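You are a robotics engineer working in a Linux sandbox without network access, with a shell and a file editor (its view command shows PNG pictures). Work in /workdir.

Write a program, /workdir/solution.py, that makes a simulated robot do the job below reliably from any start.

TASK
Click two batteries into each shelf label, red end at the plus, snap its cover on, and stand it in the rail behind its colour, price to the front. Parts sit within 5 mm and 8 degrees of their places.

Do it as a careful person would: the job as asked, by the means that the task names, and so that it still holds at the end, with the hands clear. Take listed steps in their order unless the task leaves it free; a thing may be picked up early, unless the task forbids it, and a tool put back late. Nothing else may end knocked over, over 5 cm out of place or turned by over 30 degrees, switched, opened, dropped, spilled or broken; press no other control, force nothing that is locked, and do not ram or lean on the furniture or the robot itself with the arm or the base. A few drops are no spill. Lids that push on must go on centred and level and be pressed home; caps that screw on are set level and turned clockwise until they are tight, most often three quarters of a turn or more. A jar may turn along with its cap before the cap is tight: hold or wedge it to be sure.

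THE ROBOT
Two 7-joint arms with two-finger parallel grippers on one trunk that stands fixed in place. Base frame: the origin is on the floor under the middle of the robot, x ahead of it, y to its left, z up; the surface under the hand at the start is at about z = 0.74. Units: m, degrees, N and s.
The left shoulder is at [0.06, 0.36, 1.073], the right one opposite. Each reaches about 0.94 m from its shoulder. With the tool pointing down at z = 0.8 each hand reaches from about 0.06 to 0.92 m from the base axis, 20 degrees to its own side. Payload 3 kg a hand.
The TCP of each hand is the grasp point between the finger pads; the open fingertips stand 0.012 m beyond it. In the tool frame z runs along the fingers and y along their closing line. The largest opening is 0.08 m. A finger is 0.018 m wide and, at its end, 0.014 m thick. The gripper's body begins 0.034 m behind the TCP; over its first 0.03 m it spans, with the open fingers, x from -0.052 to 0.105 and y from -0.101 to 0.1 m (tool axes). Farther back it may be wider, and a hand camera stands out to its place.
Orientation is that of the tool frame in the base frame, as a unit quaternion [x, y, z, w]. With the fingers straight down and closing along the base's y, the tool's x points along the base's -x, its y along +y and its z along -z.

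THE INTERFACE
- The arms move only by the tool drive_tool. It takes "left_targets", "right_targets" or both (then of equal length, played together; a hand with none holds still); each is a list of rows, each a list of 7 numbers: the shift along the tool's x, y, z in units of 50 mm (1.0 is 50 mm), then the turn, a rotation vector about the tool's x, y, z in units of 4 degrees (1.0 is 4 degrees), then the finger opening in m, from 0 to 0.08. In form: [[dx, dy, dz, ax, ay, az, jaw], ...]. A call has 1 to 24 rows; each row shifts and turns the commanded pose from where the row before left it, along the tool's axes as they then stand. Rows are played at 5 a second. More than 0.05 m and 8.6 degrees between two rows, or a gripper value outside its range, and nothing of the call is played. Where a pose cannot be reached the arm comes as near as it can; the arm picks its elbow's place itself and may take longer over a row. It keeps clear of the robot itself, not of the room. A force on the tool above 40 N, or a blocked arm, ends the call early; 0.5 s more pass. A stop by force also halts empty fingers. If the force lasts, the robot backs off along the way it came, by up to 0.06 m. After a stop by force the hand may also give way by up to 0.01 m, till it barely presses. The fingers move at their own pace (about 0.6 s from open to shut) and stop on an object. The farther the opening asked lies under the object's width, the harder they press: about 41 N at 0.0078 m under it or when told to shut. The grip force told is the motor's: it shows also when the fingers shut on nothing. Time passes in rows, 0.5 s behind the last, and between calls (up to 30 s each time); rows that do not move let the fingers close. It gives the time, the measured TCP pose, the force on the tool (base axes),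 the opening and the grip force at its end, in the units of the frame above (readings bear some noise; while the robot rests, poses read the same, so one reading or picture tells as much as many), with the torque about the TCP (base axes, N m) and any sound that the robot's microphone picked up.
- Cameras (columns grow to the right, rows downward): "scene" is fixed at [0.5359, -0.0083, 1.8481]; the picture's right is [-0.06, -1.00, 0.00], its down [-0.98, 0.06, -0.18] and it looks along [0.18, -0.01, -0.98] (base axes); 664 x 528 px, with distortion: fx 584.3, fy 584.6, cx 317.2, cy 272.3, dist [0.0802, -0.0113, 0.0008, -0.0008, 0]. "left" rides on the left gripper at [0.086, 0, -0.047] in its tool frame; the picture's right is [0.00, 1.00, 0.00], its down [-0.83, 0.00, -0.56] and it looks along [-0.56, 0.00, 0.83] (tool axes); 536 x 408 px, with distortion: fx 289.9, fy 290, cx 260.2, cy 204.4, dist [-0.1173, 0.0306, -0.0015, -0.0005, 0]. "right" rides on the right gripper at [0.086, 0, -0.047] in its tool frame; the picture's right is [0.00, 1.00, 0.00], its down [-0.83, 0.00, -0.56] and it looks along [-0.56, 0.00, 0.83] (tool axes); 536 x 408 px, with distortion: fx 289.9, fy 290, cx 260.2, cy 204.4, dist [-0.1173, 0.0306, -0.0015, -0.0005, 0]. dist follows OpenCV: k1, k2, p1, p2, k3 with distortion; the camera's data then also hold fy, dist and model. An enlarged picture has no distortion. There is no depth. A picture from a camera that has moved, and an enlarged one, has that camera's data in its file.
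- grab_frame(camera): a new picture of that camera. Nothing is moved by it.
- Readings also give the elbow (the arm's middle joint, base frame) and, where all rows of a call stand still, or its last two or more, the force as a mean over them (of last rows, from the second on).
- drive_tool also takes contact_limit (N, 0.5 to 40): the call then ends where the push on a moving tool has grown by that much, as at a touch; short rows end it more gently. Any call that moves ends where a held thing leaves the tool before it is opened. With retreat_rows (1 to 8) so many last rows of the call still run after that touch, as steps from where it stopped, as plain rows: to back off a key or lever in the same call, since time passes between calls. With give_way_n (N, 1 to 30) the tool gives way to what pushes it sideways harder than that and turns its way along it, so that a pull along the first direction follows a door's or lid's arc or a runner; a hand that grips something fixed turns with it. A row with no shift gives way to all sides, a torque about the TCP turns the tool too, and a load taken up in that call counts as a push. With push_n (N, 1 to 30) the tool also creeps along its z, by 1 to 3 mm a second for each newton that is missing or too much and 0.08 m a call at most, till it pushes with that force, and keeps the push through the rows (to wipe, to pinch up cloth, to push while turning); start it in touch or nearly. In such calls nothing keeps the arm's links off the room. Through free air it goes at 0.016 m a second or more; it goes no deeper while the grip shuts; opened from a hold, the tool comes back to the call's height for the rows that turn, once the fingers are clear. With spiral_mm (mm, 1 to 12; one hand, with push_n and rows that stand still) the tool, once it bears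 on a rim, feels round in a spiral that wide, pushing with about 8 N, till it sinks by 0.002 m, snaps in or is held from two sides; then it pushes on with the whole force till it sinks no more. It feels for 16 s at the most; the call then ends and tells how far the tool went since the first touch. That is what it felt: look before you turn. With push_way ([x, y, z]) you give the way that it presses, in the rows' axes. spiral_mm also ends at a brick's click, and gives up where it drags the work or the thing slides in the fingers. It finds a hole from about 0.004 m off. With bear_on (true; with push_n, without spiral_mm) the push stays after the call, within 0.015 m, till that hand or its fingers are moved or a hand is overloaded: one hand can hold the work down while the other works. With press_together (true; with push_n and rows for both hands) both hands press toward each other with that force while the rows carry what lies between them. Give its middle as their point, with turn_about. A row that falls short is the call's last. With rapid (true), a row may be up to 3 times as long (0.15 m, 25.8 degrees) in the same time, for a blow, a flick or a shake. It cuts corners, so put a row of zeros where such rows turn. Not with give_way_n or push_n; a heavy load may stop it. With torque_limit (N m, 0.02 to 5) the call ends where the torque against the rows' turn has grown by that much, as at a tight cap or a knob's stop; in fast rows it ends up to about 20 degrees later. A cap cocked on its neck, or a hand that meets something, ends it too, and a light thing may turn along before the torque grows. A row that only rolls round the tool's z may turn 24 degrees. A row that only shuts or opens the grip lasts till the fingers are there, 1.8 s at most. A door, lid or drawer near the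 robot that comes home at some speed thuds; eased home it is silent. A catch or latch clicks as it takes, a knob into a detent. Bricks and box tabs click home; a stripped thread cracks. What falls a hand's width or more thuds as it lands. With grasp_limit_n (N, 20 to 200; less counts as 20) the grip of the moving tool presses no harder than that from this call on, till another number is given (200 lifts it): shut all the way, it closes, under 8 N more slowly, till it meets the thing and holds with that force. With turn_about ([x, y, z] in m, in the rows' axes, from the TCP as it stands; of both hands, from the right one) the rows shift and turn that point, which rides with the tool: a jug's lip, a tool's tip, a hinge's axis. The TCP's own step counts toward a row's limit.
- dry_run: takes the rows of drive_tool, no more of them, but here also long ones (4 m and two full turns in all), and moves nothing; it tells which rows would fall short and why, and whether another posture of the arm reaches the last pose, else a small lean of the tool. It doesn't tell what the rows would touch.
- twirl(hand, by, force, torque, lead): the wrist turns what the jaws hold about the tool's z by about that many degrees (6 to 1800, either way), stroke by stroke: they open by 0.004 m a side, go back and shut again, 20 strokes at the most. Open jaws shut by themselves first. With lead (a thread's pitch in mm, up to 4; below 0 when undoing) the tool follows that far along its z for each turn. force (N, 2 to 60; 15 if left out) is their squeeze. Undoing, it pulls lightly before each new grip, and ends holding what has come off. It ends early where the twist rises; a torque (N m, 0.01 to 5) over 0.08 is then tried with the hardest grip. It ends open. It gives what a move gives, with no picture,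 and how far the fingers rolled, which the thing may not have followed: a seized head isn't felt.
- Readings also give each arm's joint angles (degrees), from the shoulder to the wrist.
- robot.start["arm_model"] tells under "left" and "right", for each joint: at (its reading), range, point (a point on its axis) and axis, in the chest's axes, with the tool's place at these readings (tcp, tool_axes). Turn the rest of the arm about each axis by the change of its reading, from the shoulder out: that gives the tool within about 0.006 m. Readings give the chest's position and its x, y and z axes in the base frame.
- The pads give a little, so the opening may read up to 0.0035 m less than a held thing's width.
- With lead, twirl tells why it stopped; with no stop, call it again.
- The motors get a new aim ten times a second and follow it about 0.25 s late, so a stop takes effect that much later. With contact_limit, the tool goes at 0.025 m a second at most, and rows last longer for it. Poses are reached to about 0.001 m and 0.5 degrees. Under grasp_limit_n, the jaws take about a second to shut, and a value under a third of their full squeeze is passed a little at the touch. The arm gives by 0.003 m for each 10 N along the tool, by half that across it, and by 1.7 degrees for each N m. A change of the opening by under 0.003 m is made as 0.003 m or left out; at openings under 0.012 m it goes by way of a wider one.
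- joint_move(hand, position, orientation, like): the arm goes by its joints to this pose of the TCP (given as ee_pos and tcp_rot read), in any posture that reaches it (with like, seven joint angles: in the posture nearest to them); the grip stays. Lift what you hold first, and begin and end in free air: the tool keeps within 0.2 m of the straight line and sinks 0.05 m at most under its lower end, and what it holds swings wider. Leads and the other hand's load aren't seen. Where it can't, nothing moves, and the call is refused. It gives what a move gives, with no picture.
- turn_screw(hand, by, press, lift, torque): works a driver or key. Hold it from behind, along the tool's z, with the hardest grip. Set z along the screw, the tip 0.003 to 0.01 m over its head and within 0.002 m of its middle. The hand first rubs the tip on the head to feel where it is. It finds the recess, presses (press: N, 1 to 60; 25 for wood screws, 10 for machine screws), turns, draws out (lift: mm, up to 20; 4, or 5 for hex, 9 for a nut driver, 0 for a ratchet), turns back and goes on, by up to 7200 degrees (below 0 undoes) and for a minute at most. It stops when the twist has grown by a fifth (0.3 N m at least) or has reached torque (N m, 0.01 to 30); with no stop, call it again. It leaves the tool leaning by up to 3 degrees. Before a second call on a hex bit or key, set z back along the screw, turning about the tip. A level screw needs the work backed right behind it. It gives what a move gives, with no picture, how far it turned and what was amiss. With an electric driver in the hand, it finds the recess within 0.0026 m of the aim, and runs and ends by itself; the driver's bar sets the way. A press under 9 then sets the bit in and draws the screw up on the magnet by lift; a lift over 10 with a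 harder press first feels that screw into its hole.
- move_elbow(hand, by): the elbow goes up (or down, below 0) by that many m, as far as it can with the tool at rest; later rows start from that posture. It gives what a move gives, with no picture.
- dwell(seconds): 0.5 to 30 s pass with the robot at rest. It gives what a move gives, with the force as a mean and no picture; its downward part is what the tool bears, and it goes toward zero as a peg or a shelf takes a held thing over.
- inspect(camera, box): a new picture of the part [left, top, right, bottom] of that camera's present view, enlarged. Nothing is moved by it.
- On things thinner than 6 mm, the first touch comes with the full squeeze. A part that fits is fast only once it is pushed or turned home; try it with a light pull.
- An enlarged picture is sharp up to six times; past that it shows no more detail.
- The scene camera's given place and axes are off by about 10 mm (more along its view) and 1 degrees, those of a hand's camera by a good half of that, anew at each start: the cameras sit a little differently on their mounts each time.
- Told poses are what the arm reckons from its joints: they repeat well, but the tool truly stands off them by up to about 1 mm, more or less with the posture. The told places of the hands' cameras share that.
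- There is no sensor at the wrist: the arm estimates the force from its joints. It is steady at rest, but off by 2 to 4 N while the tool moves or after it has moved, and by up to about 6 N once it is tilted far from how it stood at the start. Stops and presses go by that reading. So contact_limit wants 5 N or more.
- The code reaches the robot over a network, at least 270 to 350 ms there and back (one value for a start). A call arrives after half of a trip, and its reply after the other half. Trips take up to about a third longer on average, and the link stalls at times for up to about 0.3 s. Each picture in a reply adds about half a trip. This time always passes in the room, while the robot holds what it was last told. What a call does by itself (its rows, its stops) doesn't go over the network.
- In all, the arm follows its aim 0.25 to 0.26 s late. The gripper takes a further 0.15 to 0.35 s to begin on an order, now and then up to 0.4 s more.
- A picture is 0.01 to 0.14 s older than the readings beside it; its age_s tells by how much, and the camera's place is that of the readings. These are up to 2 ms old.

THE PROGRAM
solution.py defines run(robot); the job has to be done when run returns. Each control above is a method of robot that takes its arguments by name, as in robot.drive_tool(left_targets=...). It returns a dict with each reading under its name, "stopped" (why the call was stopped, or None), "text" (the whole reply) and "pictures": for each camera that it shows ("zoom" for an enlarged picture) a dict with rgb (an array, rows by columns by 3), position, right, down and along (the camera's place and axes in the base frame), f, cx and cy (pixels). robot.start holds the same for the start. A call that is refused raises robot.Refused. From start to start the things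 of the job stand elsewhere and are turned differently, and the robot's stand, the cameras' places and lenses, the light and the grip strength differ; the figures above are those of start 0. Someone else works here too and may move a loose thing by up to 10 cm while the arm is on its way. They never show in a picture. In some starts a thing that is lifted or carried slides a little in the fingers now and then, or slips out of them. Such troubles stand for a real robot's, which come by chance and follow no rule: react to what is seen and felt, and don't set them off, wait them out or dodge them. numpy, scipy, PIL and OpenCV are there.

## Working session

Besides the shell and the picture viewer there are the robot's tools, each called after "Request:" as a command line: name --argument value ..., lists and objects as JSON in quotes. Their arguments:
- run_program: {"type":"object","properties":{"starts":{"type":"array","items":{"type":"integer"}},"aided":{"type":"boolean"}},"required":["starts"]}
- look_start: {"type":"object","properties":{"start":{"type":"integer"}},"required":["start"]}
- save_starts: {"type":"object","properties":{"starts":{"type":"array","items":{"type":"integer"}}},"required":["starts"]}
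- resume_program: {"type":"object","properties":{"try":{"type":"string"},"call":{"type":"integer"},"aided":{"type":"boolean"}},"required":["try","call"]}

Start 0 reads:
time: 0.0
left_ee_pos: [0.4912, 0.312, 1.0691]
left_tcp_rot: [0.001, 1.0, 0.0, -0.001]
left_wrist_force: [0.0, 0.0, 0.0]
left_ft_torque: [0.0, 0.0, 0.0]
left_gripper_width: 0.0801
left_grip_force: 0.1
left_joint angles: [2.7, -19.5, 3.5, 139.6, 1.4, 59.8, 5.1]
left_elbow: [0.0321, 0.3561, 1.398]
right_ee_pos: [0.6082, -0.1688, 1.0611]
right_tcp_rot: [0.0, 1.0, 0.0, 0.0]
right_wrist_force: [0.0, 0.0, 0.0]
right_ft_torque: [0.0, 0.0, 0.0]
right_gripper_width: 0.0801
right_grip_force: 0.0
right_joint angles: [14.0, 6.1, 5.4, 112.3, -0.7, 61.5, 19.7]
right_elbow: [0.1699, -0.325, 1.378]
chest position: [-0.0001, 0.0001, 1.0731]
chest axes: [[1.0, 0.0, 0.0], [0.0, 1.0, 0.0], [0.0, 0.0, 1.0]]
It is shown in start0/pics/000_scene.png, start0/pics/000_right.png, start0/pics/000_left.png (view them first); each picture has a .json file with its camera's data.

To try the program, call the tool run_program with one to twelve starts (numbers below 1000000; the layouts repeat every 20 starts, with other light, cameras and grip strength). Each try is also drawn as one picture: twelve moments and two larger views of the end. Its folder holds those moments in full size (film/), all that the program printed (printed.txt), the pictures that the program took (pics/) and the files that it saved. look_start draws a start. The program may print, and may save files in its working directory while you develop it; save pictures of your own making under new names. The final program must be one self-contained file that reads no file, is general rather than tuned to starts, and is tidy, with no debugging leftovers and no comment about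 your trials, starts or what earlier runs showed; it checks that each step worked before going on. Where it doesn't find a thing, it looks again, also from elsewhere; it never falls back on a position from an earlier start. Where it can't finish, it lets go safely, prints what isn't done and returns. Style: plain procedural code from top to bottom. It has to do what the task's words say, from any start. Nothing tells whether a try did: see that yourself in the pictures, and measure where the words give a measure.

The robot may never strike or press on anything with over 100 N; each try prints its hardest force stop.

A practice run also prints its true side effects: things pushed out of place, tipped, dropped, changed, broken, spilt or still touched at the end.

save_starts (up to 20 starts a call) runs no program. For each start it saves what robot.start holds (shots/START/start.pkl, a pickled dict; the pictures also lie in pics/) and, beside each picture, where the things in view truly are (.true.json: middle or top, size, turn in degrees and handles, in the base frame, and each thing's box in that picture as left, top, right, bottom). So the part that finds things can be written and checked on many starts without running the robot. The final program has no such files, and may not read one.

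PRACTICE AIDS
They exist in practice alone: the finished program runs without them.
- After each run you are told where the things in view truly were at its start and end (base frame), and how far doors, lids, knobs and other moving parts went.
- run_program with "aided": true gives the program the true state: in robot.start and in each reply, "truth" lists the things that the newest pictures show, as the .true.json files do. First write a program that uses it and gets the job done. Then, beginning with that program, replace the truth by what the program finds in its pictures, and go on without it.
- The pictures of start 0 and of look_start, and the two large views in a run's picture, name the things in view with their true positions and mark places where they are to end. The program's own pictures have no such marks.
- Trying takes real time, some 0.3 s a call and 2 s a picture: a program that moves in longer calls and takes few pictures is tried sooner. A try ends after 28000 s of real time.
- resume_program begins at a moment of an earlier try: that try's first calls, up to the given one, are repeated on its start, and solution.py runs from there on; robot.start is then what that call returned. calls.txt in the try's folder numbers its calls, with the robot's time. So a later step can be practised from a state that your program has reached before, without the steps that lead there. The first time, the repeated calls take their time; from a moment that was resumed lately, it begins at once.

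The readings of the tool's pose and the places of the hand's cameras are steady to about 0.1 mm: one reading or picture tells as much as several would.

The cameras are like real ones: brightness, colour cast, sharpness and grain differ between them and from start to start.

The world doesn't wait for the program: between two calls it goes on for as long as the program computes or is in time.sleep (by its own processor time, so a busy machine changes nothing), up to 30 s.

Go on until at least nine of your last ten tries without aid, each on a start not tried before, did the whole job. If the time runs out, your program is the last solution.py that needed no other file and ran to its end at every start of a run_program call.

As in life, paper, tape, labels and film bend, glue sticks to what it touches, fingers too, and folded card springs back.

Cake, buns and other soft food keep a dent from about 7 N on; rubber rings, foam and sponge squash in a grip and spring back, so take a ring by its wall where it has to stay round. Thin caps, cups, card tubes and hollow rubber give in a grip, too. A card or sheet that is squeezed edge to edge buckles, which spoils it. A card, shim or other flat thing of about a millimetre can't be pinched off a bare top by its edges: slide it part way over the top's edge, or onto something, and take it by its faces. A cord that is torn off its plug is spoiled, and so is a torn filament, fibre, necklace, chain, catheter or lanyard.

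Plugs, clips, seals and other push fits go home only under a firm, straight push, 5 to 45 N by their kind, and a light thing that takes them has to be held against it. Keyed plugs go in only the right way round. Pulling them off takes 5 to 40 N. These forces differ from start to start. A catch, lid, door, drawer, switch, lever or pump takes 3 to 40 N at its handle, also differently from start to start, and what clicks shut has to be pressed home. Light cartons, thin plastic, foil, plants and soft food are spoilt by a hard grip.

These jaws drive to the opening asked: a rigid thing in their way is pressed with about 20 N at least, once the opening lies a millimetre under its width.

```bash
cd /workdir; ls -laR . | head -50; cat start0/pics/*.json; nproc; python3 -V
```

```text
.:
total 16
drwxr-xr-x  4 agent agent 4096 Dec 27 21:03 .
drwxr-xr-x 22 root  root  4096 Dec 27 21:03 ..
drwxr-xr-x  2 agent agent 4096 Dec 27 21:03 pics
drwxr-xr-x  3 agent agent 4096 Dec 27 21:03 start0

./pics:
total 8
drwxr-xr-x 2 agent agent 4096 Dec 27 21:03 .
drwxr-xr-x 4 agent agent 4096 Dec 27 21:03 ..

./start0:
total 12
drwxr-xr-x 3 agent agent 4096 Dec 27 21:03 .
drwxr-xr-x 4 agent agent 4096 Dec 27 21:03 ..
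drwxr-xr-x 2 agent agent 4096 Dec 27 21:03 pics

./start0/pics:
total 1096
drwxr-xr-x 2 agent agent   4096 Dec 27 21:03 .
drwxr-xr-x 3 agent agent   4096 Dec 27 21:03 ..
-rw-r--r-- 1 agent agent    274 Jan  1  1970 000_left.json
-rw-r--r-- 1 agent agent 289224 Jan  1  1970 000_left.png
-rw-r--r-- 1 agent agent    275 Jan  1  1970 000_right.json
-rw-r--r-- 1 agent agent 262598 Jan  1  1970 000_right.png
-rw-r--r-- 1 agent agent    276 Jan  1  1970 000_scene.json
-rw-r--r-- 1 agent agent 541098 Jan  1  1970 000_scene.png
{"position": [0.4051, 0.3128, 1.1171], "right": [0.0003, 1.0, -0.0017], "down": [0.8278, 0.0008, 0.561], "along": [0.561, -0.0016, -0.8278], "f": 289.9, "cx": 260.2, "cy": 204.4, "fy": 290.0, "dist": [-0.1173, 0.0306, -0.0015, -0.0005, 0], "model": "radial", "age_s": 0.046}{"position": [0.5214, -0.1684, 1.108], "right": [-0.0004, 1.0, -0.0014], "down": [0.827, 0.0011, 0.5622], "along": [0.5622, -0.0009, -0.827], "f": 289.9, "cx": 260.2, "cy": 204.4, "fy": 290.0, "dist": [-0.1173, 0.0306, -0.0015, -0.0005, 0], "model": "radial", "age_s": 0.028}{"position": [0.5359, -0.0083, 1.8481], "right": [-0.0579, -0.9983, 0.0], "down": [-0.9824, 0.057, -0.178], "along": [0.1777, -0.0103, -0.984], "f": 584.3, "cx": 317.2, "cy": 272.3, "fy": 584.6, "dist": [0.0802, -0.0113, 0.0008, -0.0008, 0], "model": "radial", "age_s": 0.065}2
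Python 3.13.15
```

View /workdir/start0/pics/000_scene.png

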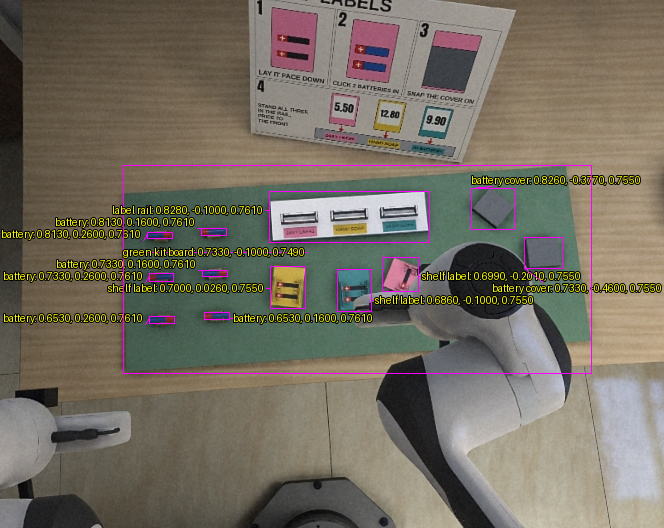

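View /workdir/start0/pics/000_right.png

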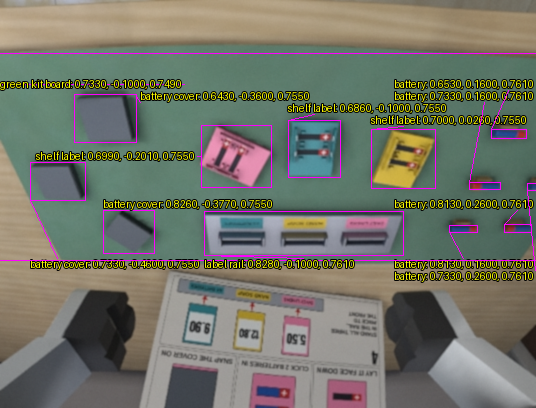

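View /workdir/start0/pics/000_left.png

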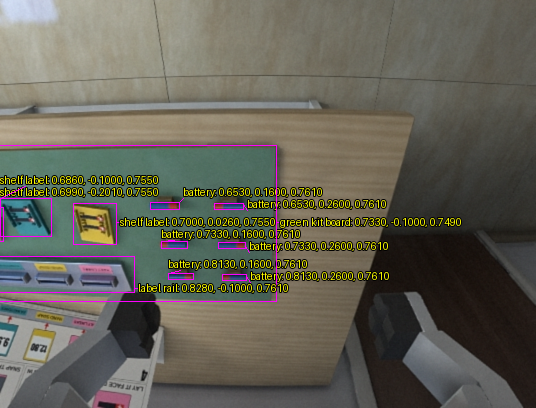

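Request:
save_starts --starts '[0,1,2,3,4,5,6,7,8,9,10,11,12,13,14,15,16,17,18,19]'

```text
shots/0: start.pkl, pics/000_scene.true.json, pics/000_right.true.json, pics/000_left.true.json
shots/1: start.pkl, pics/000_scene.true.json, pics/000_right.true.json, pics/000_left.true.json
shots/2: start.pkl, pics/000_scene.true.json, pics/000_right.true.json, pics/000_left.true.json
shots/3: start.pkl, pics/000_scene.true.json, pics/000_right.true.json, pics/000_left.true.json
shots/4: start.pkl, pics/000_scene.true.json, pics/000_right.true.json, pics/000_left.true.json
shots/5: start.pkl, pics/000_scene.true.json, pics/000_right.true.json, pics/000_left.true.json
shots/6: start.pkl, pics/000_scene.true.json, pics/000_right.true.json, pics/000_left.true.json
shots/7: start.pkl, pics/000_scene.true.json, pics/000_right.true.json, pics/000_left.true.json
shots/8: start.pkl, pics/000_scene.true.json, pics/000_right.true.json, pics/000_left.true.json
shots/9: start.pkl, pics/000_scene.true.json, pics/000_right.true.json, pics/000_left.true.json
shots/10: start.pkl, pics/000_scene.true.json, pics/000_right.true.json, pics/000_left.true.json
shots/11: start.pkl, pics/000_scene.true.json, pics/000_right.true.json, pics/000_left.true.json
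shots/12: start.pkl, pics/000_scene.true.json, pics/000_right.true.json, pics/000_left.true.json
shots/13: start.pkl, pics/000_scene.true.json, pics/000_right.true.json, pics/000_left.true.json
shots/14: start.pkl, pics/000_scene.true.json, pics/000_right.true.json, pics/000_left.true.json
shots/15: start.pkl, pics/000_scene.true.json, pics/000_right.true.json, pics/000_left.true.json
shots/16: start.pkl, pics/000_scene.true.json, pics/000_right.true.json, pics/000_left.true.json
shots/17: start.pkl, pics/000_scene.true.json, pics/000_right.true.json, pics/000_left.true.json
shots/18: start.pkl, pics/000_scene.true.json, pics/000_right.true.json, pics/000_left.true.json
shots/19: start.pkl, pics/000_scene.true.json, pics/000_right.true.json, pics/000_left.true.json
```

Request:
look_start --start 1

```text
time: 0.0
left_ee_pos: [0.5879, 0.2812, 1.0529]
left_tcp_rot: [0.0, 1.0, 0.0, 0.0]
left_wrist_force: [0.0, 0.0, 0.0]
left_ft_torque: [0.0, 0.0, 0.0]
left_gripper_width: 0.0801
left_grip_force: 0.1
left_joint angles: [6.1, -1.2, 2.4, 122.8, 0.1, 58.4, 8.5]
left_elbow: [0.135, 0.3492, 1.3909]
right_ee_pos: [0.4985, -0.1889, 0.9956]
right_tcp_rot: [0.0, 1.0, 0.0, 0.0]
right_wrist_force: [0.0, 0.0, 0.0]
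right_ft_torque: [0.0, 0.0, 0.0]
right_gripper_width: 0.0801
right_grip_force: 0.0
right_joint angles: [15.9, -7.4, 5.4, 139.1, 0.9, 48.3, 20.6]
right_elbow: [0.0968, -0.3412, 1.3971]
chest position: [0.0001, 0.0, 1.0731]
chest axes: [[1.0, 0.0, 0.0], [0.0, 1.0, 0.0], [0.0, 0.0, 1.0]]
pictures: runs/002_start1/pics/000_scene.png, runs/002_start1/pics/000_right.png, runs/002_start1/pics/000_left.png
```

```bash
cd /workdir; ls shots/0 shots/0/pics; cat shots/0/pics/000_scene.true.json; echo; python3 -c "
import pickle
s=pickle.load(open('shots/0/start.pkl','rb'))
for k,v in s.items():
    if k=='pictures':
        for c,p in v.items(): print(c,{a:(b if a!='rgb' else b.shape) for a,b in p.items()})
    else: print(k,repr(v))
"; pip list 2>/dev/null
```

```text
shots/0:
pics
start.pkl

shots/0/pics:
000_left.json
000_left.png
000_left.true.json
000_right.json
000_right.png
000_right.true.json
000_scene.json
000_scene.png
000_scene.true.json
{"time_s": 0.0, "things": [{"name": "shelf label", "centre": [0.699, -0.201, 0.755], "size": [0.059, 0.076, 0.015], "yaw": 154.0, "tilt": 0, "foot_top_z": [0.748, 0.763], "box": [382, 257, 418, 291]}, {"name": "shelf label", "centre": [0.7, 0.026, 0.755], "size": [0.059, 0.076, 0.015], "yaw": 81.0, "tilt": 0, "foot_top_z": [0.748, 0.763], "box": [270, 266, 305, 308]}, {"name": "shelf label", "centre": [0.686, -0.1, 0.755], "size": [0.059, 0.076, 0.015], "yaw": 90.0, "tilt": 0, "foot_top_z": [0.748, 0.763], "box": [337, 269, 371, 311]}, {"name": "battery", "centre": [0.813, 0.26, 0.761], "size": [0.044, 0.01, 0.011], "yaw": -90.0, "tilt": 11, "foot_top_z": [0.755, 0.767], "box": [147, 232, 172, 238]}, {"name": "battery", "centre": [0.813, 0.16, 0.761], "size": [0.044, 0.01, 0.011], "yaw": 90.0, "tilt": 11, "foot_top_z": [0.755, 0.767],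 "box": [201, 228, 226, 235]}, {"name": "battery cover", "centre": [0.826, -0.377, 0.755], "size": [0.059, 0.054, 0.014], "yaw": 46.0, "tilt": 0, "foot_top_z": [0.748, 0.762], "box": [471, 188, 514, 229]}, {"name": "battery", "centre": [0.733, 0.26, 0.761], "size": [0.044, 0.01, 0.011], "yaw": 90.0, "tilt": 11, "foot_top_z": [0.755, 0.767], "box": [149, 273, 173, 281]}, {"name": "battery", "centre": [0.733, 0.16, 0.761], "size": [0.044, 0.01, 0.011], "yaw": -90.0, "tilt": 11, "foot_top_z": [0.755, 0.767], "box": [202, 270, 227, 276]}, {"name": "battery cover", "centre": [0.733, -0.46, 0.755], "size": [0.059, 0.054, 0.014], "yaw": -90.0, "tilt": 0, "foot_top_z": [0.748, 0.762], "box": [524, 237, 562, 268]}, {"name": "battery", "centre": [0.653, 0.26, 0.761], "size": [0.044, 0.01, 0.011], "yaw": -90.0, "tilt": 11, "foot_top_z": [0.755, 0.767], "box": [149, 316, 174, 323]}, {"name": "battery", "centre": [0.653, 0.16, 0.761], "size": [0.044, 0.01, 0.011], "yaw": 90.0, "tilt": 11, "foot_top_z": [0.755, 0.767], "box": [204, 312, 229, 319]}, {"name": "battery cover", "centre": [0.643, -0.36, 0.755], "size": [0.059, 0.054, 0.014], "yaw": -90.0, "tilt": 0, "foot_top_z": [0.748, 0.762]}, {"name": "green kit board", "centre": [0.733, -0.1, 0.749], "size": [0.86, 0.34, 0.018], "yaw": -90.0, "tilt": 0, "foot_top_z": [0.74, 0.758], "box": [123, 165, 591, 373]}, {"name": "label rail", "centre": [0.828, -0.1, 0.761], "size": [0.3, 0.08, 0.027], "yaw": -90.0, "tilt": 0, "foot_top_z": [0.748, 0.775], "box": [269, 191, 429, 242]}]}
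stopped None
text 'time: 0.0\nleft_ee_pos: [0.4912, 0.312, 1.0691]\nleft_tcp_rot: [0.001, 1.0, 0.0, -0.001]\nleft_wrist_force: [0.0, 0.0, 0.0]\nleft_ft_torque: [0.0, 0.0, 0.0]\nleft_gripper_width: 0.0801\nleft_grip_force: 0.1\nleft_joint angles: [2.7, -19.5, 3.5, 139.6, 1.4, 59.8, 5.1]\nleft_elbow: [0.0321, 0.3561, 1.398]\nright_ee_pos: [0.6082, -0.1688, 1.0611]\nright_tcp_rot: [0.0, 1.0, 0.0, 0.0]\nright_wrist_force: [0.0, 0.0, 0.0]\nright_ft_torque: [0.0, 0.0, 0.0]\nright_gripper_width: 0.0801\nright_grip_force: 0.0\nright_joint angles: [14.0, 6.1, 5.4, 112.3, -0.7, 61.5, 19.7]\nright_elbow: [0.1699, -0.325, 1.378]\nchest position: [-0.0001, 0.0001, 1.0731]\nchest axes: [[1.0, 0.0, 0.0], [0.0, 1.0, 0.0], [0.0, 0.0, 1.0]]'
time 0.0
left_ee_pos [0.4912, 0.312, 1.0691]
left_tcp_rot [0.001, 1.0, 0.0, -0.001]
left_wrist_force [0.0, 0.0, 0.0]
left_ft_torque [0.0, 0.0, 0.0]
left_gripper_width 0.0801
left_grip_force 0.1
left_joint angles [2.7, -19.5, 3.5, 139.6, 1.4, 59.8, 5.1]
left_elbow [0.0321, 0.3561, 1.398]
right_ee_pos [0.6082, -0.1688, 1.0611]
right_tcp_rot [0.0, 1.0, 0.0, 0.0]
right_wrist_force [0.0, 0.0, 0.0]
right_ft_torque [0.0, 0.0, 0.0]
right_gripper_width 0.0801
right_grip_force 0.0
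right_joint angles [14.0, 6.1, 5.4, 112.3, -0.7, 61.5, 19.7]
right_elbow [0.1699, -0.325, 1.378]
chest position [-0.0001, 0.0001, 1.0731]
chest axes [[1.0, 0.0, 0.0], [0.0, 1.0, 0.0], [0.0, 0.0, 1.0]]
scene {'position': array([ 0.5359, -0.0083,  1.8481]), 'right': array([-0.0579, -0.9983,  0.    ]), 'down': array([-0.9824,  0.057 , -0.178 ]), 'along': array([ 0.1777, -0.0103, -0.984 ]), 'f': 584.3, 'cx': 317.2, 'cy': 272.3, 'fy': 584.6, 'dist': array([ 0.0802, -0.0113,  0.0008, -0.0008,  0.    ]), 'model': 'radial', 'age_s': 0.065, 'rgb': (528, 664, 3)}
right {'position': array([ 0.5214, -0.1684,  1.108 ]), 'right': array([-4.0e-04,  1.0e+00, -1.4e-03]), 'down': array([0.827 , 0.0011, 0.5622]), 'along': array([ 0.5622, -0.0009, -0.827 ]), 'f': 289.9, 'cx': 260.2, 'cy': 204.4, 'fy': 290.0, 'dist': array([-0.1173,  0.0306, -0.0015, -0.0005,  0.    ]), 'model': 'radial', 'age_s': 0.028, 'rgb': (408, 536, 3)}
left {'position': array([0.4051, 0.3128, 1.1171]), 'right': array([ 3.0e-04,  1.0e+00, -1.7e-03]), 'down': array([8.278e-01, 8.000e-04, 5.610e-01]), 'along': array([ 0.561 , -0.0016, -0.8278]), 'f': 289.9, 'cx': 260.2, 'cy': 204.4, 'fy': 290.0, 'dist': array([-0.1173,  0.0306, -0.0015, -0.0005,  0.    ]), 'model': 'radial', 'age_s': 0.046, 'rgb': (408, 536, 3)}
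arm_model {'left': {'at': [2.67, -19.46, 3.45, 139.65, 1.35, 59.83, 5.15], 'range': [[-164.0, 164.0], [-99.0, 99.0], [-164.0, 164.0], [6.0, 174.0], [-164.0, 164.0], [-33.0, 179.0], [-209.0, 119.0]], 'point': [[0.06, 0.36, 0.0], [0.06, 0.36, 0.0], [-0.0452, 0.3649, 0.2979], [0.0322, 0.3563, 0.3254], [0.4038, 0.3202, 0.2034], [0.4038, 0.3202, 0.2034], [0.4913, 0.3122, 0.0963]], 'axis': [[0.0, 0.0, -1.0], [0.0465, 0.9989, 0.0], [0.3328, -0.0155, -0.9429], [0.1032, 0.9945, 0.0201], [-0.8605, 0.0791, 0.5033], [0.0914, 0.9958, -0.0003], [0.0009, 0.0002, 1.0]], 'slides': [False, False, False, False, False, False, False], 'tcp': [0.4912, 0.3121, -0.0037], 'tool_axes': [[-1.0, 0.0017, 0.0009], [0.0017, 1.0, -0.0002], [-0.0009, -0.0002, -1.0]]}, 'right': {'at': [13.99, 6.14, 5.42, 112.35, -0.66, 61.5, 19.73], 'range': [[-164.0, 164.0], [-99.0, 99.0], [-164.0, 164.0], [6.0, 174.0], [-164.0, 164.0], [-33.0, 179.0], [-209.0, 119.0]], 'point': [[0.06, -0.36, 0.0], [0.06, -0.36, 0.0], [0.0928, -0.3518, 0.3142], [0.1702, -0.3245, 0.3054], [0.5253, -0.1984, 0.1949], [0.5253, -0.1984, 0.1949], [0.6083, -0.1688, 0.088]], 'axis': [[0.0, 0.0, 1.0], [-0.2418, 0.9703, 0.0], [0.1038, 0.0259, 0.9943], [-0.3318, 0.9433, 0.0101], [0.8277, 0.2962, -0.4766], [-0.3369, 0.9415, 0.0], [0.0006, 0.0002, -1.0]], 'slides': [False, False, False, False, False, False, False], 'tcp': [0.6083, -0.1687, -0.012], 'tool_axes': [[-1.0, 0.0007, -0.0006], [0.0007, 1.0, 0.0002], [0.0006, 0.0002, -1.0]]}}
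```

View /workdir/runs/002_start1/pics/000_scene.png

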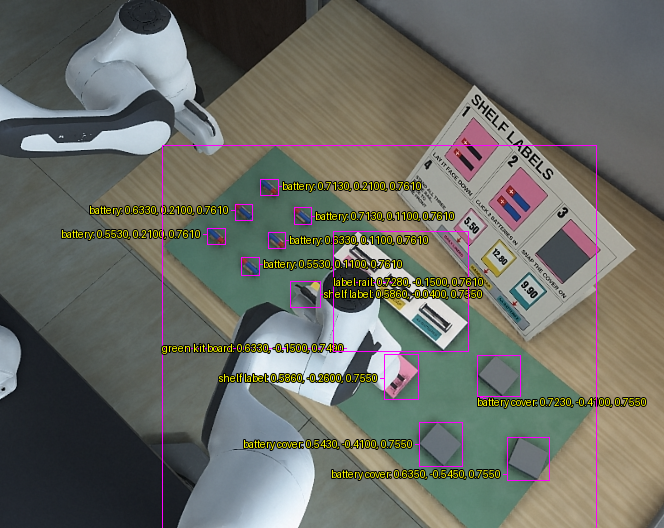

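```bash
cd /workdir; cat > tab.py <<'E'
import json,pickle,numpy as np,cv2
for s in range(20):
    th={}
    for c in ['scene','left','right']:
        for t in json.load(open(f'shots/{s}/pics/000_{c}.true.json'))['things']:
            th[(t['name'],tuple(t['centre']))]=t
    st=pickle.load(open(f'shots/{s}/start.pkl','rb'))
    b=[t for t in th.values() if 'board' in t['name']][0]
    print('==',s,'board',b['centre'],b['yaw'],b['size'],b['foot_top_z'],'cam',st['pictures']['scene']['position'],st['pictures']['scene']['f'],st['pictures']['right']['f'],st['pictures']['right']['rgb'].shape, st['chest position'])
    for n in ['label rail','shelf label','battery cover','battery']:
        print('  ',n,[ (round((t['centre'][0]-b['centre'][0])*1000),round((t['centre'][1]-b['centre'][1])*1000),int(t['yaw']))+((int(t['tilt']),) if t['tilt'] not in(0,11) else ()) for k,t in sorted(th.items()) if t['name']==n], set(tuple(t['size']) for t in th.values() if t['name']==n))
    o=set(t['name'] for t in th.values())-{'label rail','shelf label','battery cover','battery','green kit board'}
    if o: print('  other',o)
ims=[cv2.resize(pickle.load(open(f'shots/{s}/start.pkl','rb'))['pictures']['scene']['rgb'][:,:,::-1],(498,396),interpolation=cv2.INTER_AREA) for s in range(20)]
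cv2.imwrite('m1.png',np.vstack([np.hstack(ims[i*4:i*4+4]) for i in range(5)]))
E
python3 tab.py
```

```text
== 0 board [0.733, -0.1, 0.749] -90.0 [0.86, 0.34, 0.018] [0.74, 0.758] cam [ 0.5359 -0.0083  1.8481] 584.3 289.9 (408, 536, 3) [-0.0001, 0.0001, 1.0731]
   label rail [(95, 0, -90)] {(0.3, 0.08, 0.027)}
   shelf label [(-47, 0, 90), (-34, -101, 154), (-33, 126, 81)] {(0.059, 0.076, 0.015)}
   battery cover [(-90, -260, -90), (0, -360, -90), (93, -277, 46)] {(0.059, 0.054, 0.014)}
   battery [(-80, 260, 90), (-80, 360, -90), (0, 260, -90), (0, 360, 90), (80, 260, 90), (80, 360, -90)] {(0.044, 0.01, 0.011)}
== 1 board [0.633, -0.15, 0.749] -90.0 [0.86, 0.34, 0.018] [0.74, 0.758] cam [ 0.2278 -0.3766  2.1442] 713.6 289.9 (408, 536, 3) [0.0001, 0.0, 1.0731]
   label rail [(95, 0, -90)] {(0.3, 0.08, 0.027)}
   shelf label [(-47, -110, 90), (-47, 0, 90), (-47, 110, 90)] {(0.059, 0.076, 0.015)}
   battery cover [(-90, -260, -90), (2, -395, 104), (90, -260, -90)] {(0.059, 0.054, 0.014)}
   battery [(-80, 260, 90), (-80, 360, -90), (0, 260, -90), (0, 360, 90), (80, 260, 90), (80, 360, -90)] {(0.044, 0.01, 0.011)}
== 2 board [0.733, -0.05, 0.749] -90.0 [0.86, 0.34, 0.018] [0.74, 0.758] cam [ 0.3975 -0.048   1.7826] 633.9 289.9 (408, 536, 3) [0.0001, 0.0001, 1.0731]
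   label rail [(95, 0, -90)] {(0.3, 0.08, 0.027)}
   shelf label [(-55, -114, 157), (-47, 0, 90), (-47, 110, 90)] {(0.059, 0.076, 0.015)}
   battery cover [(-90, -260, -90), (-5, -305, 54), (90, -260, -90)] {(0.059, 0.054, 0.014)}
   battery [(-80, 260, 90), (-80, 360, -90), (0, 260, -90), (0, 360, 90), (80, 260, 90), (80, 360, -90)] {(0.044, 0.01, 0.011)}
== 3 board [0.633, -0.1, 0.749] -90.0 [0.86, 0.34, 0.018] [0.74, 0.758] cam [ 0.3014 -0.01    1.7527] 607.4 289.9 (408, 536, 3) [0.0001, -0.0, 1.0731]
   label rail [(95, 0, -90)] {(0.3, 0.08, 0.027)}
   shelf label [(-47, -110, 90), (-47, 110, 90), (-37, 17, 24)] {(0.059, 0.076, 0.015)}
   battery cover [(-90, -260, -90), (3, -311, 113), (90, -260, -90)] {(0.059, 0.054, 0.014)}
   battery [(-80, 260, 90), (-80, 360, -90), (0, 260, -90), (0, 360, 90), (80, 260, 90), (80, 360, -90)] {(0.044, 0.01, 0.011)}
== 4 board [0.583, -0.15, 0.749] -90.0 [0.86, 0.34, 0.018] [0.74, 0.758] cam [ 0.1895 -0.4864  2.0756] 713.6 289.9 (408, 536, 3) [0.0001, -0.0001, 1.073]
   label rail [(95, 0, -90)] {(0.3, 0.08, 0.027)}
   shelf label [(-47, -110, 90), (-46, 22, -91), (-45, 134, -140)] {(0.059, 0.076, 0.015)}
   battery cover [(-90, -260, -90), (-8, -353, 61), (83, -288, -69)] {(0.059, 0.054, 0.014)}
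   battery [(-80, 260, 90), (-80, 360, -90), (0, 260, -90), (0, 360, 90), (80, 260, 90), (80, 360, -90)] {(0.044, 0.01, 0.011)}
  other {'shelf label leaflet'}
== 5 board [0.633, -0.15, 0.749] -90.0 [0.86, 0.34, 0.018] [0.74, 0.758] cam [ 0.0359 -0.5961  1.3883] 655.4 289.9 (408, 536, 3) [-0.0002, -0.0, 1.073]
   label rail [(95, 0, -90)] {(0.3, 0.08, 0.027)}
   shelf label [(-47, -110, 90), (-47, 0, 90), (-37, 96, -2)] {(0.059, 0.076, 0.015)}
   battery cover [(-90, -260, -90), (1, -303, 15), (99, -277, 31)] {(0.059, 0.054, 0.014)}
   battery [(-80, 260, 90), (-80, 360, -90), (0, 260, -90), (0, 360, 90), (80, 260, 90), (80, 360, -90)] {(0.044, 0.01, 0.011)}
== 6 board [0.633, -0.15, 0.749] -90.0 [0.86, 0.34, 0.018] [0.74, 0.758] cam [0.3069 0.0466 2.1623] 713.6 289.9 (408, 536, 3) [-0.0001, 0.0002, 1.0729]
   label rail [(95, 0, -90)] {(0.3, 0.08, 0.027)}
   shelf label [(-60, -84, 67), (-47, 0, 90), (-39, 141, 65)] {(0.059, 0.076, 0.015)}
   battery cover [(-76, -270, -114), (6, -397, -61), (97, -284, 8)] {(0.059, 0.054, 0.014)}
   battery [(-80, 260, 90), (-80, 360, -90), (0, 260, -90), (0, 360, 90), (80, 260, 90), (80, 360, -90)] {(0.044, 0.01, 0.011)}
  other {'shelf label leaflet'}
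== 7 board [0.583, -0.15, 0.749] -90.0 [0.86, 0.34, 0.018] [0.74, 0.758] cam [ 0.3772 -0.3406  1.7726] 533.1 289.9 (408, 536, 3) [-0.0, 0.0001, 1.073]
   label rail [(95, 0, -90)] {(0.3, 0.08, 0.027)}
   shelf label [(-47, -110, 90), (-47, 110, 90), (-44, 24, 84)] {(0.059, 0.076, 0.015)}
   battery cover [(-107, -275, -166), (0, -360, -90), (106, -294, 21)] {(0.059, 0.054, 0.014)}
   battery [(-80, 260, 90), (-80, 360, -90), (0, 260, -90), (0, 360, 90), (80, 260, 90), (80, 360, -90)] {(0.044, 0.01, 0.011)}
  other {'shelf label leaflet'}
== 8 board [0.533, -0.1, 0.749] -90.0 [0.86, 0.34, 0.018] [0.74, 0.758] cam [ 0.2305 -0.7433  1.5392] 481.4 289.9 (408, 536, 3) [-0.0001, -0.0001, 1.0731]
   label rail [(95, 0, -90)] {(0.3, 0.08, 0.027)}
   shelf label [(-47, 0, 90), (-46, -82, -87), (-28, 146, -20)] {(0.059, 0.076, 0.015)}
   battery cover [(-90, -260, -90), (-10, -411, 32), (72, -251, -13)] {(0.059, 0.054, 0.014)}
   battery [(-80, 260, 90), (-80, 360, -90), (0, 260, -90), (0, 360, 90), (80, 260, 90), (80, 360, -90)] {(0.044, 0.01, 0.011)}
  other {'shelf label leaflet'}
== 9 board [0.683, -0.2, 0.749] -90.0 [0.86, 0.34, 0.018] [0.74, 0.758] cam [ 0.3663 -0.1716  1.8064] 582.6 289.9 (408, 536, 3) [0.0002, -0.0002, 1.0731]
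   label rail [(95, 0, -90)] {(0.3, 0.08, 0.027)}
   shelf label [(-47, -110, 90), (-40, 130, -57), (-24, -7, -163)] {(0.059, 0.076, 0.015)}
   battery cover [(-74, -267, -95), (-1, -408, -88), (78, -289, -24)] {(0.059, 0.054, 0.014)}
   battery [(-80, 260, 90), (-80, 360, -90), (0, 260, -90), (0, 360, 90), (80, 260, 90), (80, 360, -90)] {(0.044, 0.01, 0.011)}
== 10 board [0.633, -0.1, 0.749] -90.0 [0.86, 0.34, 0.018] [0.74, 0.758] cam [0.4354 0.0066 1.7854] 540.0 289.9 (408, 536, 3) [-0.0001, -0.0, 1.0731]
   label rail [(95, 0, -90)] {(0.3, 0.08, 0.027)}
   shelf label [(-58, 85, -79), (-47, -110, 90), (-47, 0, 90)] {(0.059, 0.076, 0.015)}
   battery cover [(-90, -260, -90), (-13, -300, 178), (90, -260, -90)] {(0.059, 0.054, 0.014)}
   battery [(-80, 260, 90), (-80, 360, -90), (0, 260, -90), (0, 360, 90), (80, 260, 90), (80, 360, -90)] {(0.044, 0.01, 0.011)}
  other {'shelf label leaflet'}
== 11 board [0.633, -0.25, 0.749] -90.0 [0.86, 0.34, 0.018] [0.74, 0.758] cam [ 0.2551 -0.3835  1.7749] 592.2 289.9 (408, 536, 3) [0.0003, -0.0001, 1.0732]
   label rail [(95, 0, -90)] {(0.3, 0.08, 0.027)}
   shelf label [(-47, -110, 90), (-44, 88, 167), (-32, 0, 86)] {(0.059, 0.076, 0.015)}
   battery cover [(-90, -260, -90), (8, -336, -131), (90, -260, -90)] {(0.059, 0.054, 0.014)}
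   battery [(-80, 260, 90), (-80, 360, -90), (0, 260, -90), (0, 360, 90), (80, 260, 90), (80, 360, -90)] {(0.044, 0.01, 0.011)}
  other {'shelf label leaflet'}
== 12 board [0.733, -0.15, 0.749] -90.0 [0.86, 0.34, 0.018] [0.74, 0.758] cam [ 0.4375 -0.7624  1.4896] 599.4 289.9 (408, 536, 3) [0.0, -0.0002, 1.073]
   label rail [] set()
   shelf label [(-57, 139, 119), (-47, -110, 90), (-45, 5, 63)] {(0.059, 0.076, 0.015)}
   battery cover [(-90, -260, -90), (9, -301, 3), (90, -260, -90)] {(0.059, 0.054, 0.014)}
   battery [(-80, 260, 90), (-80, 360, -90), (0, 260, -90), (0, 360, 90), (80, 260, 90), (80, 360, -90)] {(0.044, 0.01, 0.011)}
== 13 board [0.583, -0.1, 0.749] -90.0 [0.86, 0.34, 0.018] [0.74, 0.758] cam [0.1563 0.064  2.1166] 713.6 289.9 (408, 536, 3) [-0.0001, -0.0003, 1.073]
   label rail [(95, 0, -90)] {(0.3, 0.08, 0.027)}
   shelf label [(-47, -110, 90), (-47, 0, 90), (-47, 110, 90)] {(0.059, 0.076, 0.015)}
   battery cover [(-90, -260, -90), (-16, -367, -173), (90, -260, -90)] {(0.059, 0.054, 0.014)}
   battery [(-80, 260, 90), (-80, 360, -90), (0, 260, -90), (0, 360, 90), (80, 260, 90), (80, 360, -90)] {(0.044, 0.01, 0.011)}
  other {'shelf label leaflet'}
== 14 board [0.583, -0.05, 0.749] -90.0 [0.86, 0.34, 0.018] [0.74, 0.758] cam [ 0.176  -0.2304  2.1405] 713.6 289.9 (408, 536, 3) [0.0, 0.0, 1.073]
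   label rail [(95, 0, -90)] {(0.3, 0.08, 0.027)}
   shelf label [(-59, 20, -10), (-50, 146, -169), (-49, -123, -103)] {(0.059, 0.076, 0.015)}
   battery cover [(-90, -260, -90), (1, -386, 18), (90, -260, -90)] {(0.059, 0.054, 0.014)}
   battery [(-80, 260, 90), (-80, 360, -90), (0, 260, -90), (0, 360, 90), (80, 260, 90), (80, 360, -90)] {(0.044, 0.01, 0.011)}
== 15 board [0.733, -0.1, 0.749] -90.0 [0.86, 0.34, 0.018] [0.74, 0.758] cam [0.5186 0.2518 1.7604] 593.8 289.9 (408, 536, 3) [0.0, 0.0, 1.0731]
   label rail [(95, 0, -90)] {(0.3, 0.08, 0.027)}
   shelf label [(-52, 96, -92), (-47, -110, 90), (-28, -3, 140)] {(0.059, 0.076, 0.015)}
   battery cover [(-90, -260, -90), (-10, -296, -9), (90, -260, -90)] {(0.059, 0.054, 0.014)}
   battery [(-80, 260, 90), (-80, 360, -90), (0, 260, -90), (0, 360, 90), (80, 260, 90), (80, 360, -90)] {(0.044, 0.01, 0.011)}
== 16 board [0.633, -0.15, 0.749] -90.0 [0.86, 0.34, 0.018] [0.74, 0.758] cam [ 0.2802 -0.0827  2.0932] 713.6 289.9 (408, 536, 3) [0.0001, 0.0, 1.0726]
   label rail [(95, 0, -90)] {(0.3, 0.08, 0.027)}
   shelf label [(-53, 137, -6), (-52, -119, -94), (-47, 0, 90)] {(0.059, 0.076, 0.015)}
   battery cover [(-90, -260, -90), (9, -297, 146), (90, -260, -90)] {(0.059, 0.054, 0.014)}
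   battery [(-80, 260, 90), (-80, 360, -90), (0, 260, -90), (0, 360, 90), (80, 260, 90), (80, 360, -90)] {(0.044, 0.01, 0.011)}
  other {'shelf label leaflet'}
== 17 board [0.583, -0.25, 0.749] -90.0 [0.86, 0.34, 0.018] [0.74, 0.758] cam [ 0.1636 -0.5424  2.0494] 713.6 289.9 (408, 536, 3) [0.0001, 0.0002, 1.0727]
   label rail [(95, 0, -90)] {(0.3, 0.08, 0.027)}
   shelf label [(-47, -110, 90), (-38, 140, 46), (-34, 9, 2)] {(0.059, 0.076, 0.015)}
   battery cover [(-90, -260, -90), (0, -360, -90), (90, -260, -90)] {(0.059, 0.054, 0.014)}
   battery [(-80, 260, 90), (-80, 360, -90), (0, 260, -90), (0, 360, 90), (80, 260, 90), (80, 360, -90)] {(0.044, 0.01, 0.011)}
== 18 board [0.633, -0.2, 0.749] -90.0 [0.86, 0.34, 0.018] [0.74, 0.758] cam [ 0.278  -0.9481  1.1895] 684.7 289.9 (408, 536, 3) [-0.0002, -0.0001, 1.0729]
   label rail [(95, 0, -90)] {(0.3, 0.08, 0.027)}
   shelf label [(-57, -87, 61), (-47, 0, 90), (-47, 110, 90)] {(0.059, 0.076, 0.015)}
   battery cover [(-90, -260, -90), (7, -309, -16), (90, -260, -90)] {(0.059, 0.054, 0.014)}
   battery [(-80, 260, 90), (-80, 360, -90), (0, 260, -90), (0, 360, 90), (80, 260, 90), (80, 360, -90)] {(0.044, 0.01, 0.011)}
  other {'shelf label leaflet'}
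== 19 board [0.733, -0.15, 0.749] -90.0 [0.86, 0.34, 0.018] [0.74, 0.758] cam [ 0.0746 -0.6998  1.3897] 561.2 289.9 (408, 536, 3) [0.0, 0.0, 1.073]
   label rail [(95, 0, -90)] {(0.3, 0.08, 0.027)}
   shelf label [(-47, -110, 90), (-47, 0, 90), (-33, 84, -178)] {(0.059, 0.076, 0.015)}
   battery cover [(-90, -260, -90), (10, -389, -104), (90, -260, -90)] {(0.059, 0.054, 0.014)}
   battery [(-80, 260, 90), (-80, 360, -90), (0, 260, -90), (0, 360, 90), (80, 260, 90), (80, 360, -90)] {(0.044, 0.01, 0.011)}
```

View /workdir/m1.png

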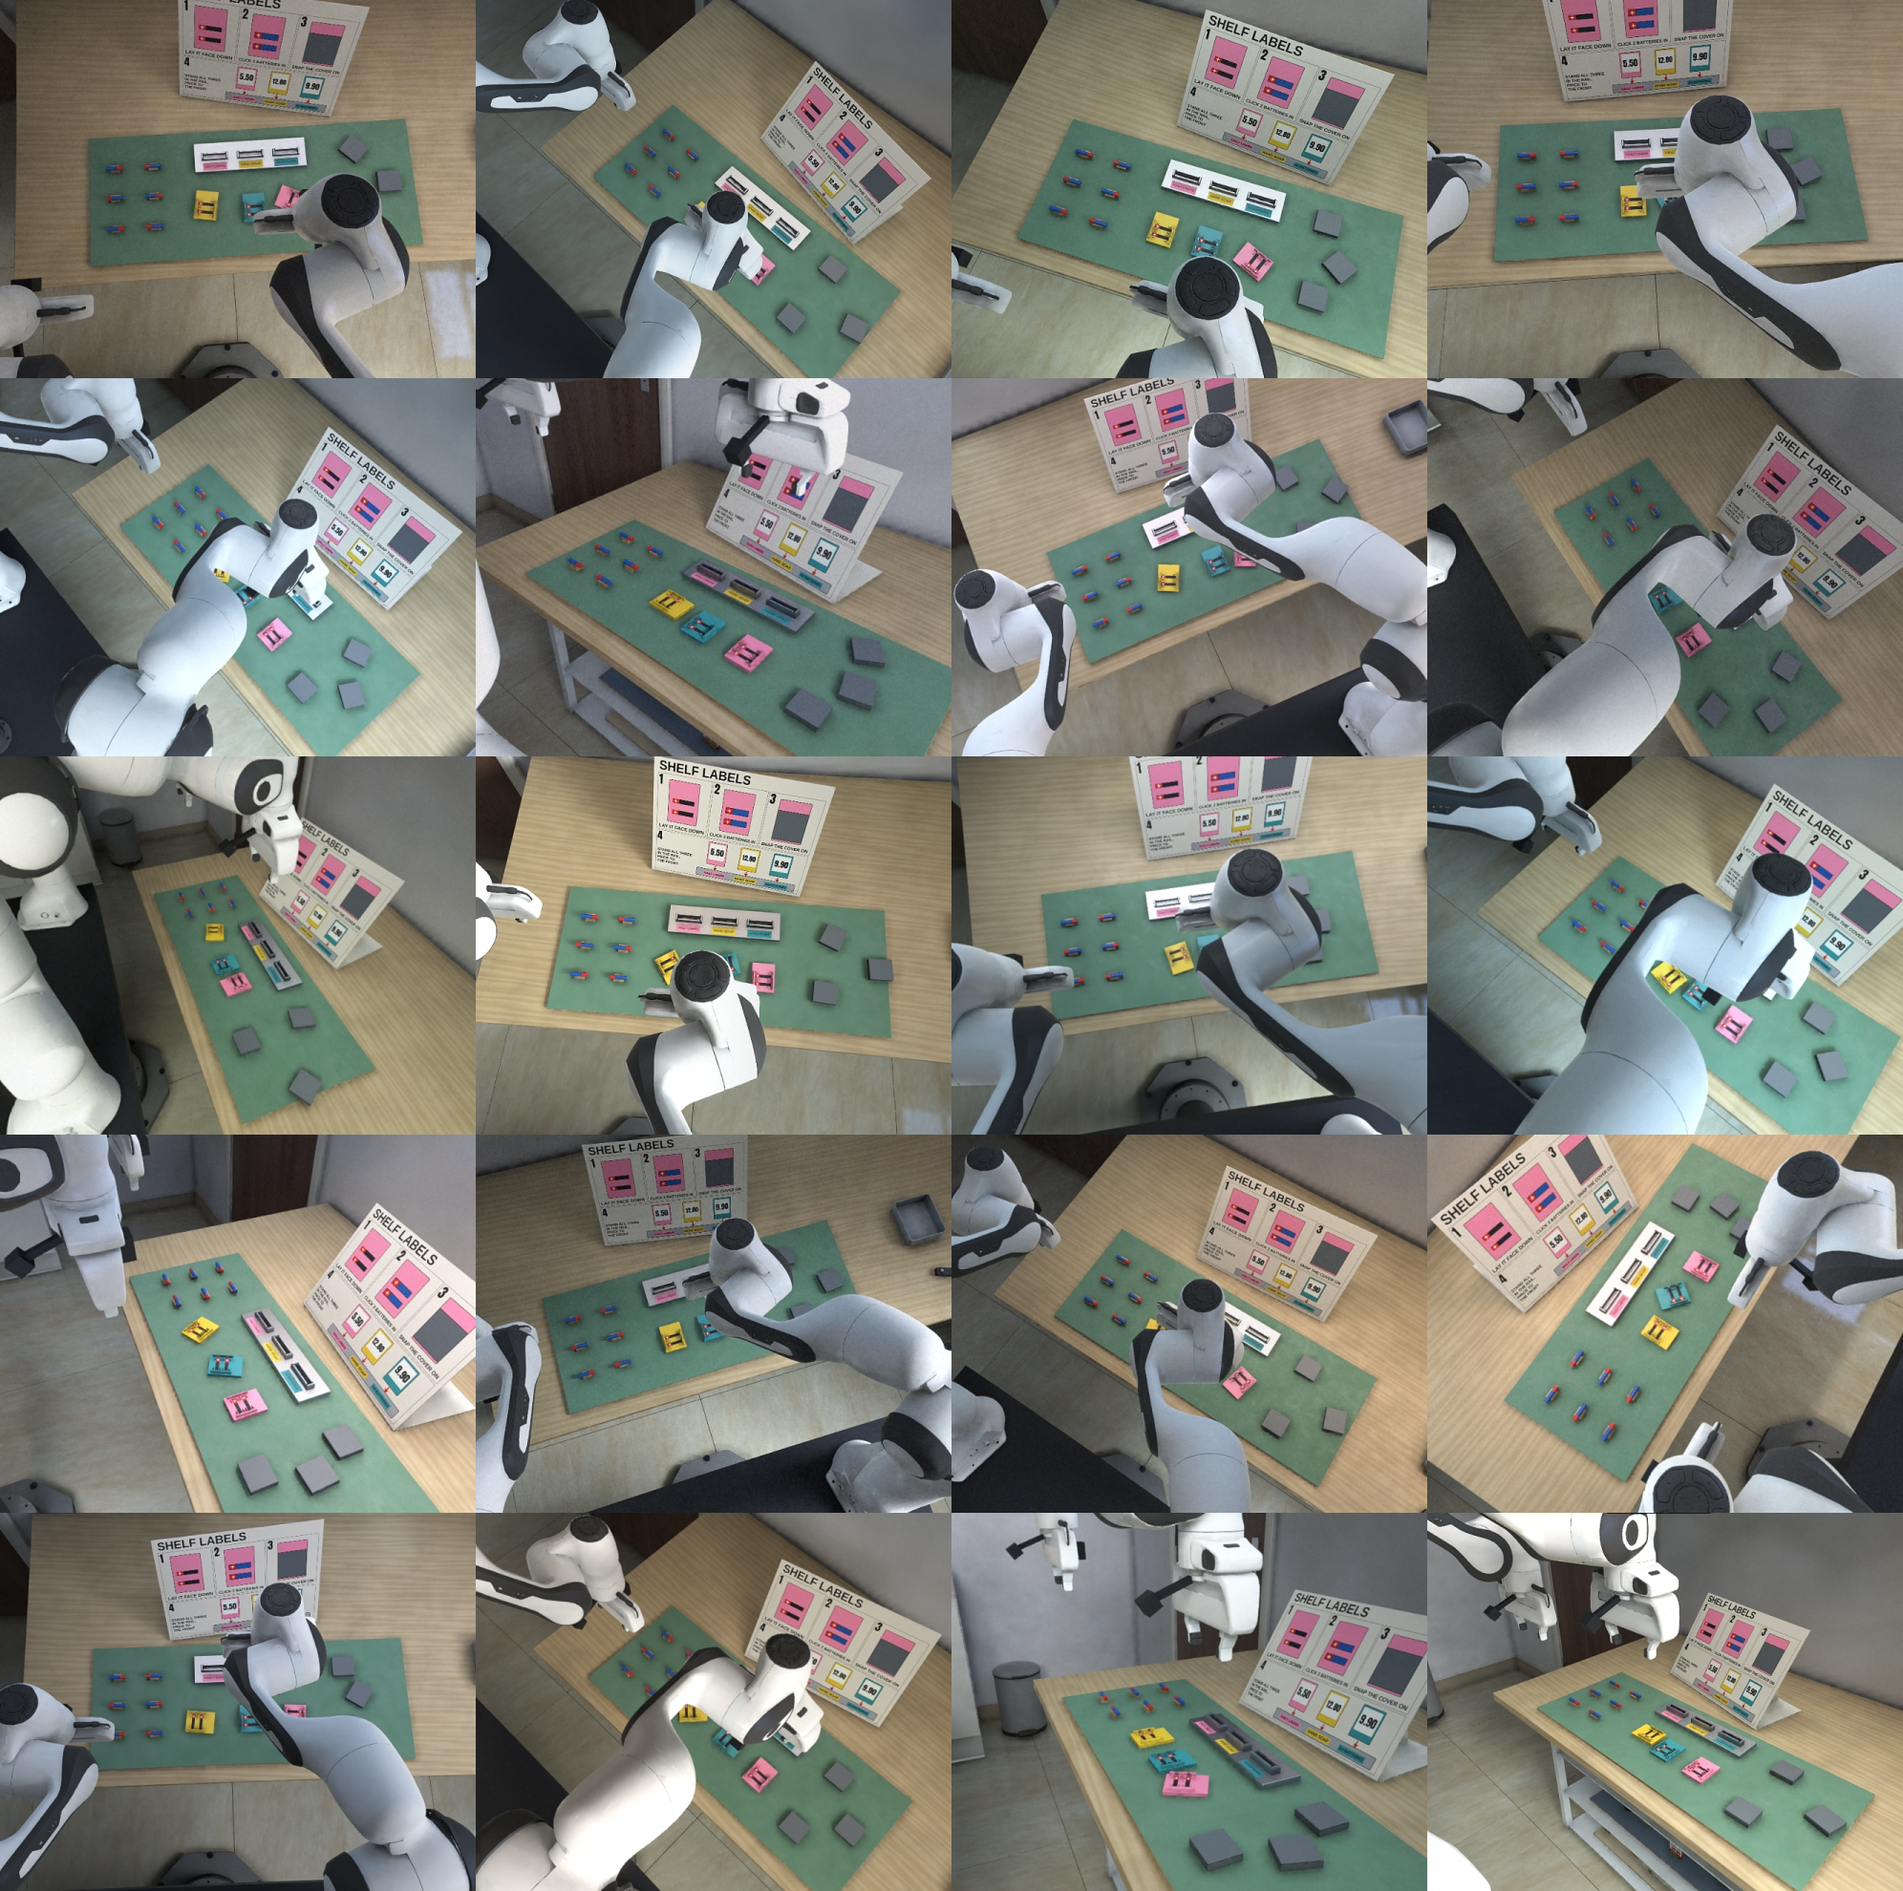

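```bash
cd /workdir; mkdir -p dev; cat > dev/base.py <<'E'
import numpy as np, cv2, pickle
from scipy.spatial.transform import Rotation as Rot

S = {}
def note(r):
    S['last'] = r
    return r
def pose(hand):
    r = S['last']
    return np.array(r[hand+'_ee_pos']), Rot.from_quat(r[hand+'_tcp_rot']).as_matrix()
def down(yaw=0.0, pitch=0.0):
    return (Rot.from_euler('z', yaw, degrees=True) * Rot.from_euler('y', 180 + pitch, degrees=True)).as_matrix()
def rows_to(p0, R0, p1, R1, jaw, step=0.045, turn=8.0):
    rv = Rot.from_matrix(R0.T @ R1).as_rotvec()
    n = int(max(1, np.ceil(np.linalg.norm(p1-p0)/step), np.ceil(np.degrees(np.linalg.norm(rv))/turn)))
    rows = []
    R = R0
    for i in range(n):
        d = R.T @ (p1-p0)/n
        rows.append([*(d/0.05), *(np.degrees(rv)/n/4), jaw])
        R = R @ Rot.from_rotvec(rv/n).as_matrix()
    return [[float(v) for v in r] for r in rows]
def move(robot, hand, p, R, jaw, step=0.045, **kw):
    p0, R0 = pose(hand)
    rows = rows_to(p0, R0, np.array(p, float), R, jaw, step)
    for i in range(0, len(rows), 24):
        r = note(robot.drive_tool(**{hand+'_targets': rows[i:i+24]}, **kw))
        if r['stopped']:
            print('stopped', r['stopped']); break
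    p1, R1 = pose(hand)
    print(hand, 'err', np.round((p1-p)*1000,1), np.round(np.degrees(Rot.from_matrix(R1@R.T).as_rotvec()),2), 'F', r[hand+'_wrist_force'], 'w', r[hand+'_gripper_width'], 't', r['time'], list(r.get('pictures',{}).keys()))
    return r
E
cat dev/base.py > solution.py; cat >> solution.py <<'E'
def run(robot):
    note(robot.start)
    print(robot.start['truth'])
    r = robot.inspect(camera='scene', box=[240,0,520,170])
    print(r['text']); print(r.keys())
    def look(hand, tgt, yaw, dist, pitch=0):
        R = down(yaw, pitch)
        cam = np.array([0.086,0,-0.047]); al = np.array([-0.56,0,0.83])
        p = np.array(tgt) - R @ (cam + al*dist)
        r = move(robot, hand, p, R, 0.08)
        r = robot.grab_frame(camera=hand)
        r = robot.inspect(camera=hand, box=[160,124,360,284])
        return r
    r = look('right', [0.686,-0.1,0.757], 0, 0.14); print(r['text'])
    look('right', [0.686,-0.1,0.757], 0, 0.17, 34)
    look('right', [0.7,0.026,0.757], 0, 0.14)
    look('right', [0.699,-0.201,0.757], 0, 0.14)
    look('right', [0.643,-0.36,0.757], 0, 0.14)
    look('right', [0.828,-0.1,0.765], 0, 0.15)
    look('right', [0.653,0.16,0.765], 0, 0.14)
    look('right', [0.653,0.16,0.765], 70, 0.14)
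E
```

```text
(no output)
```

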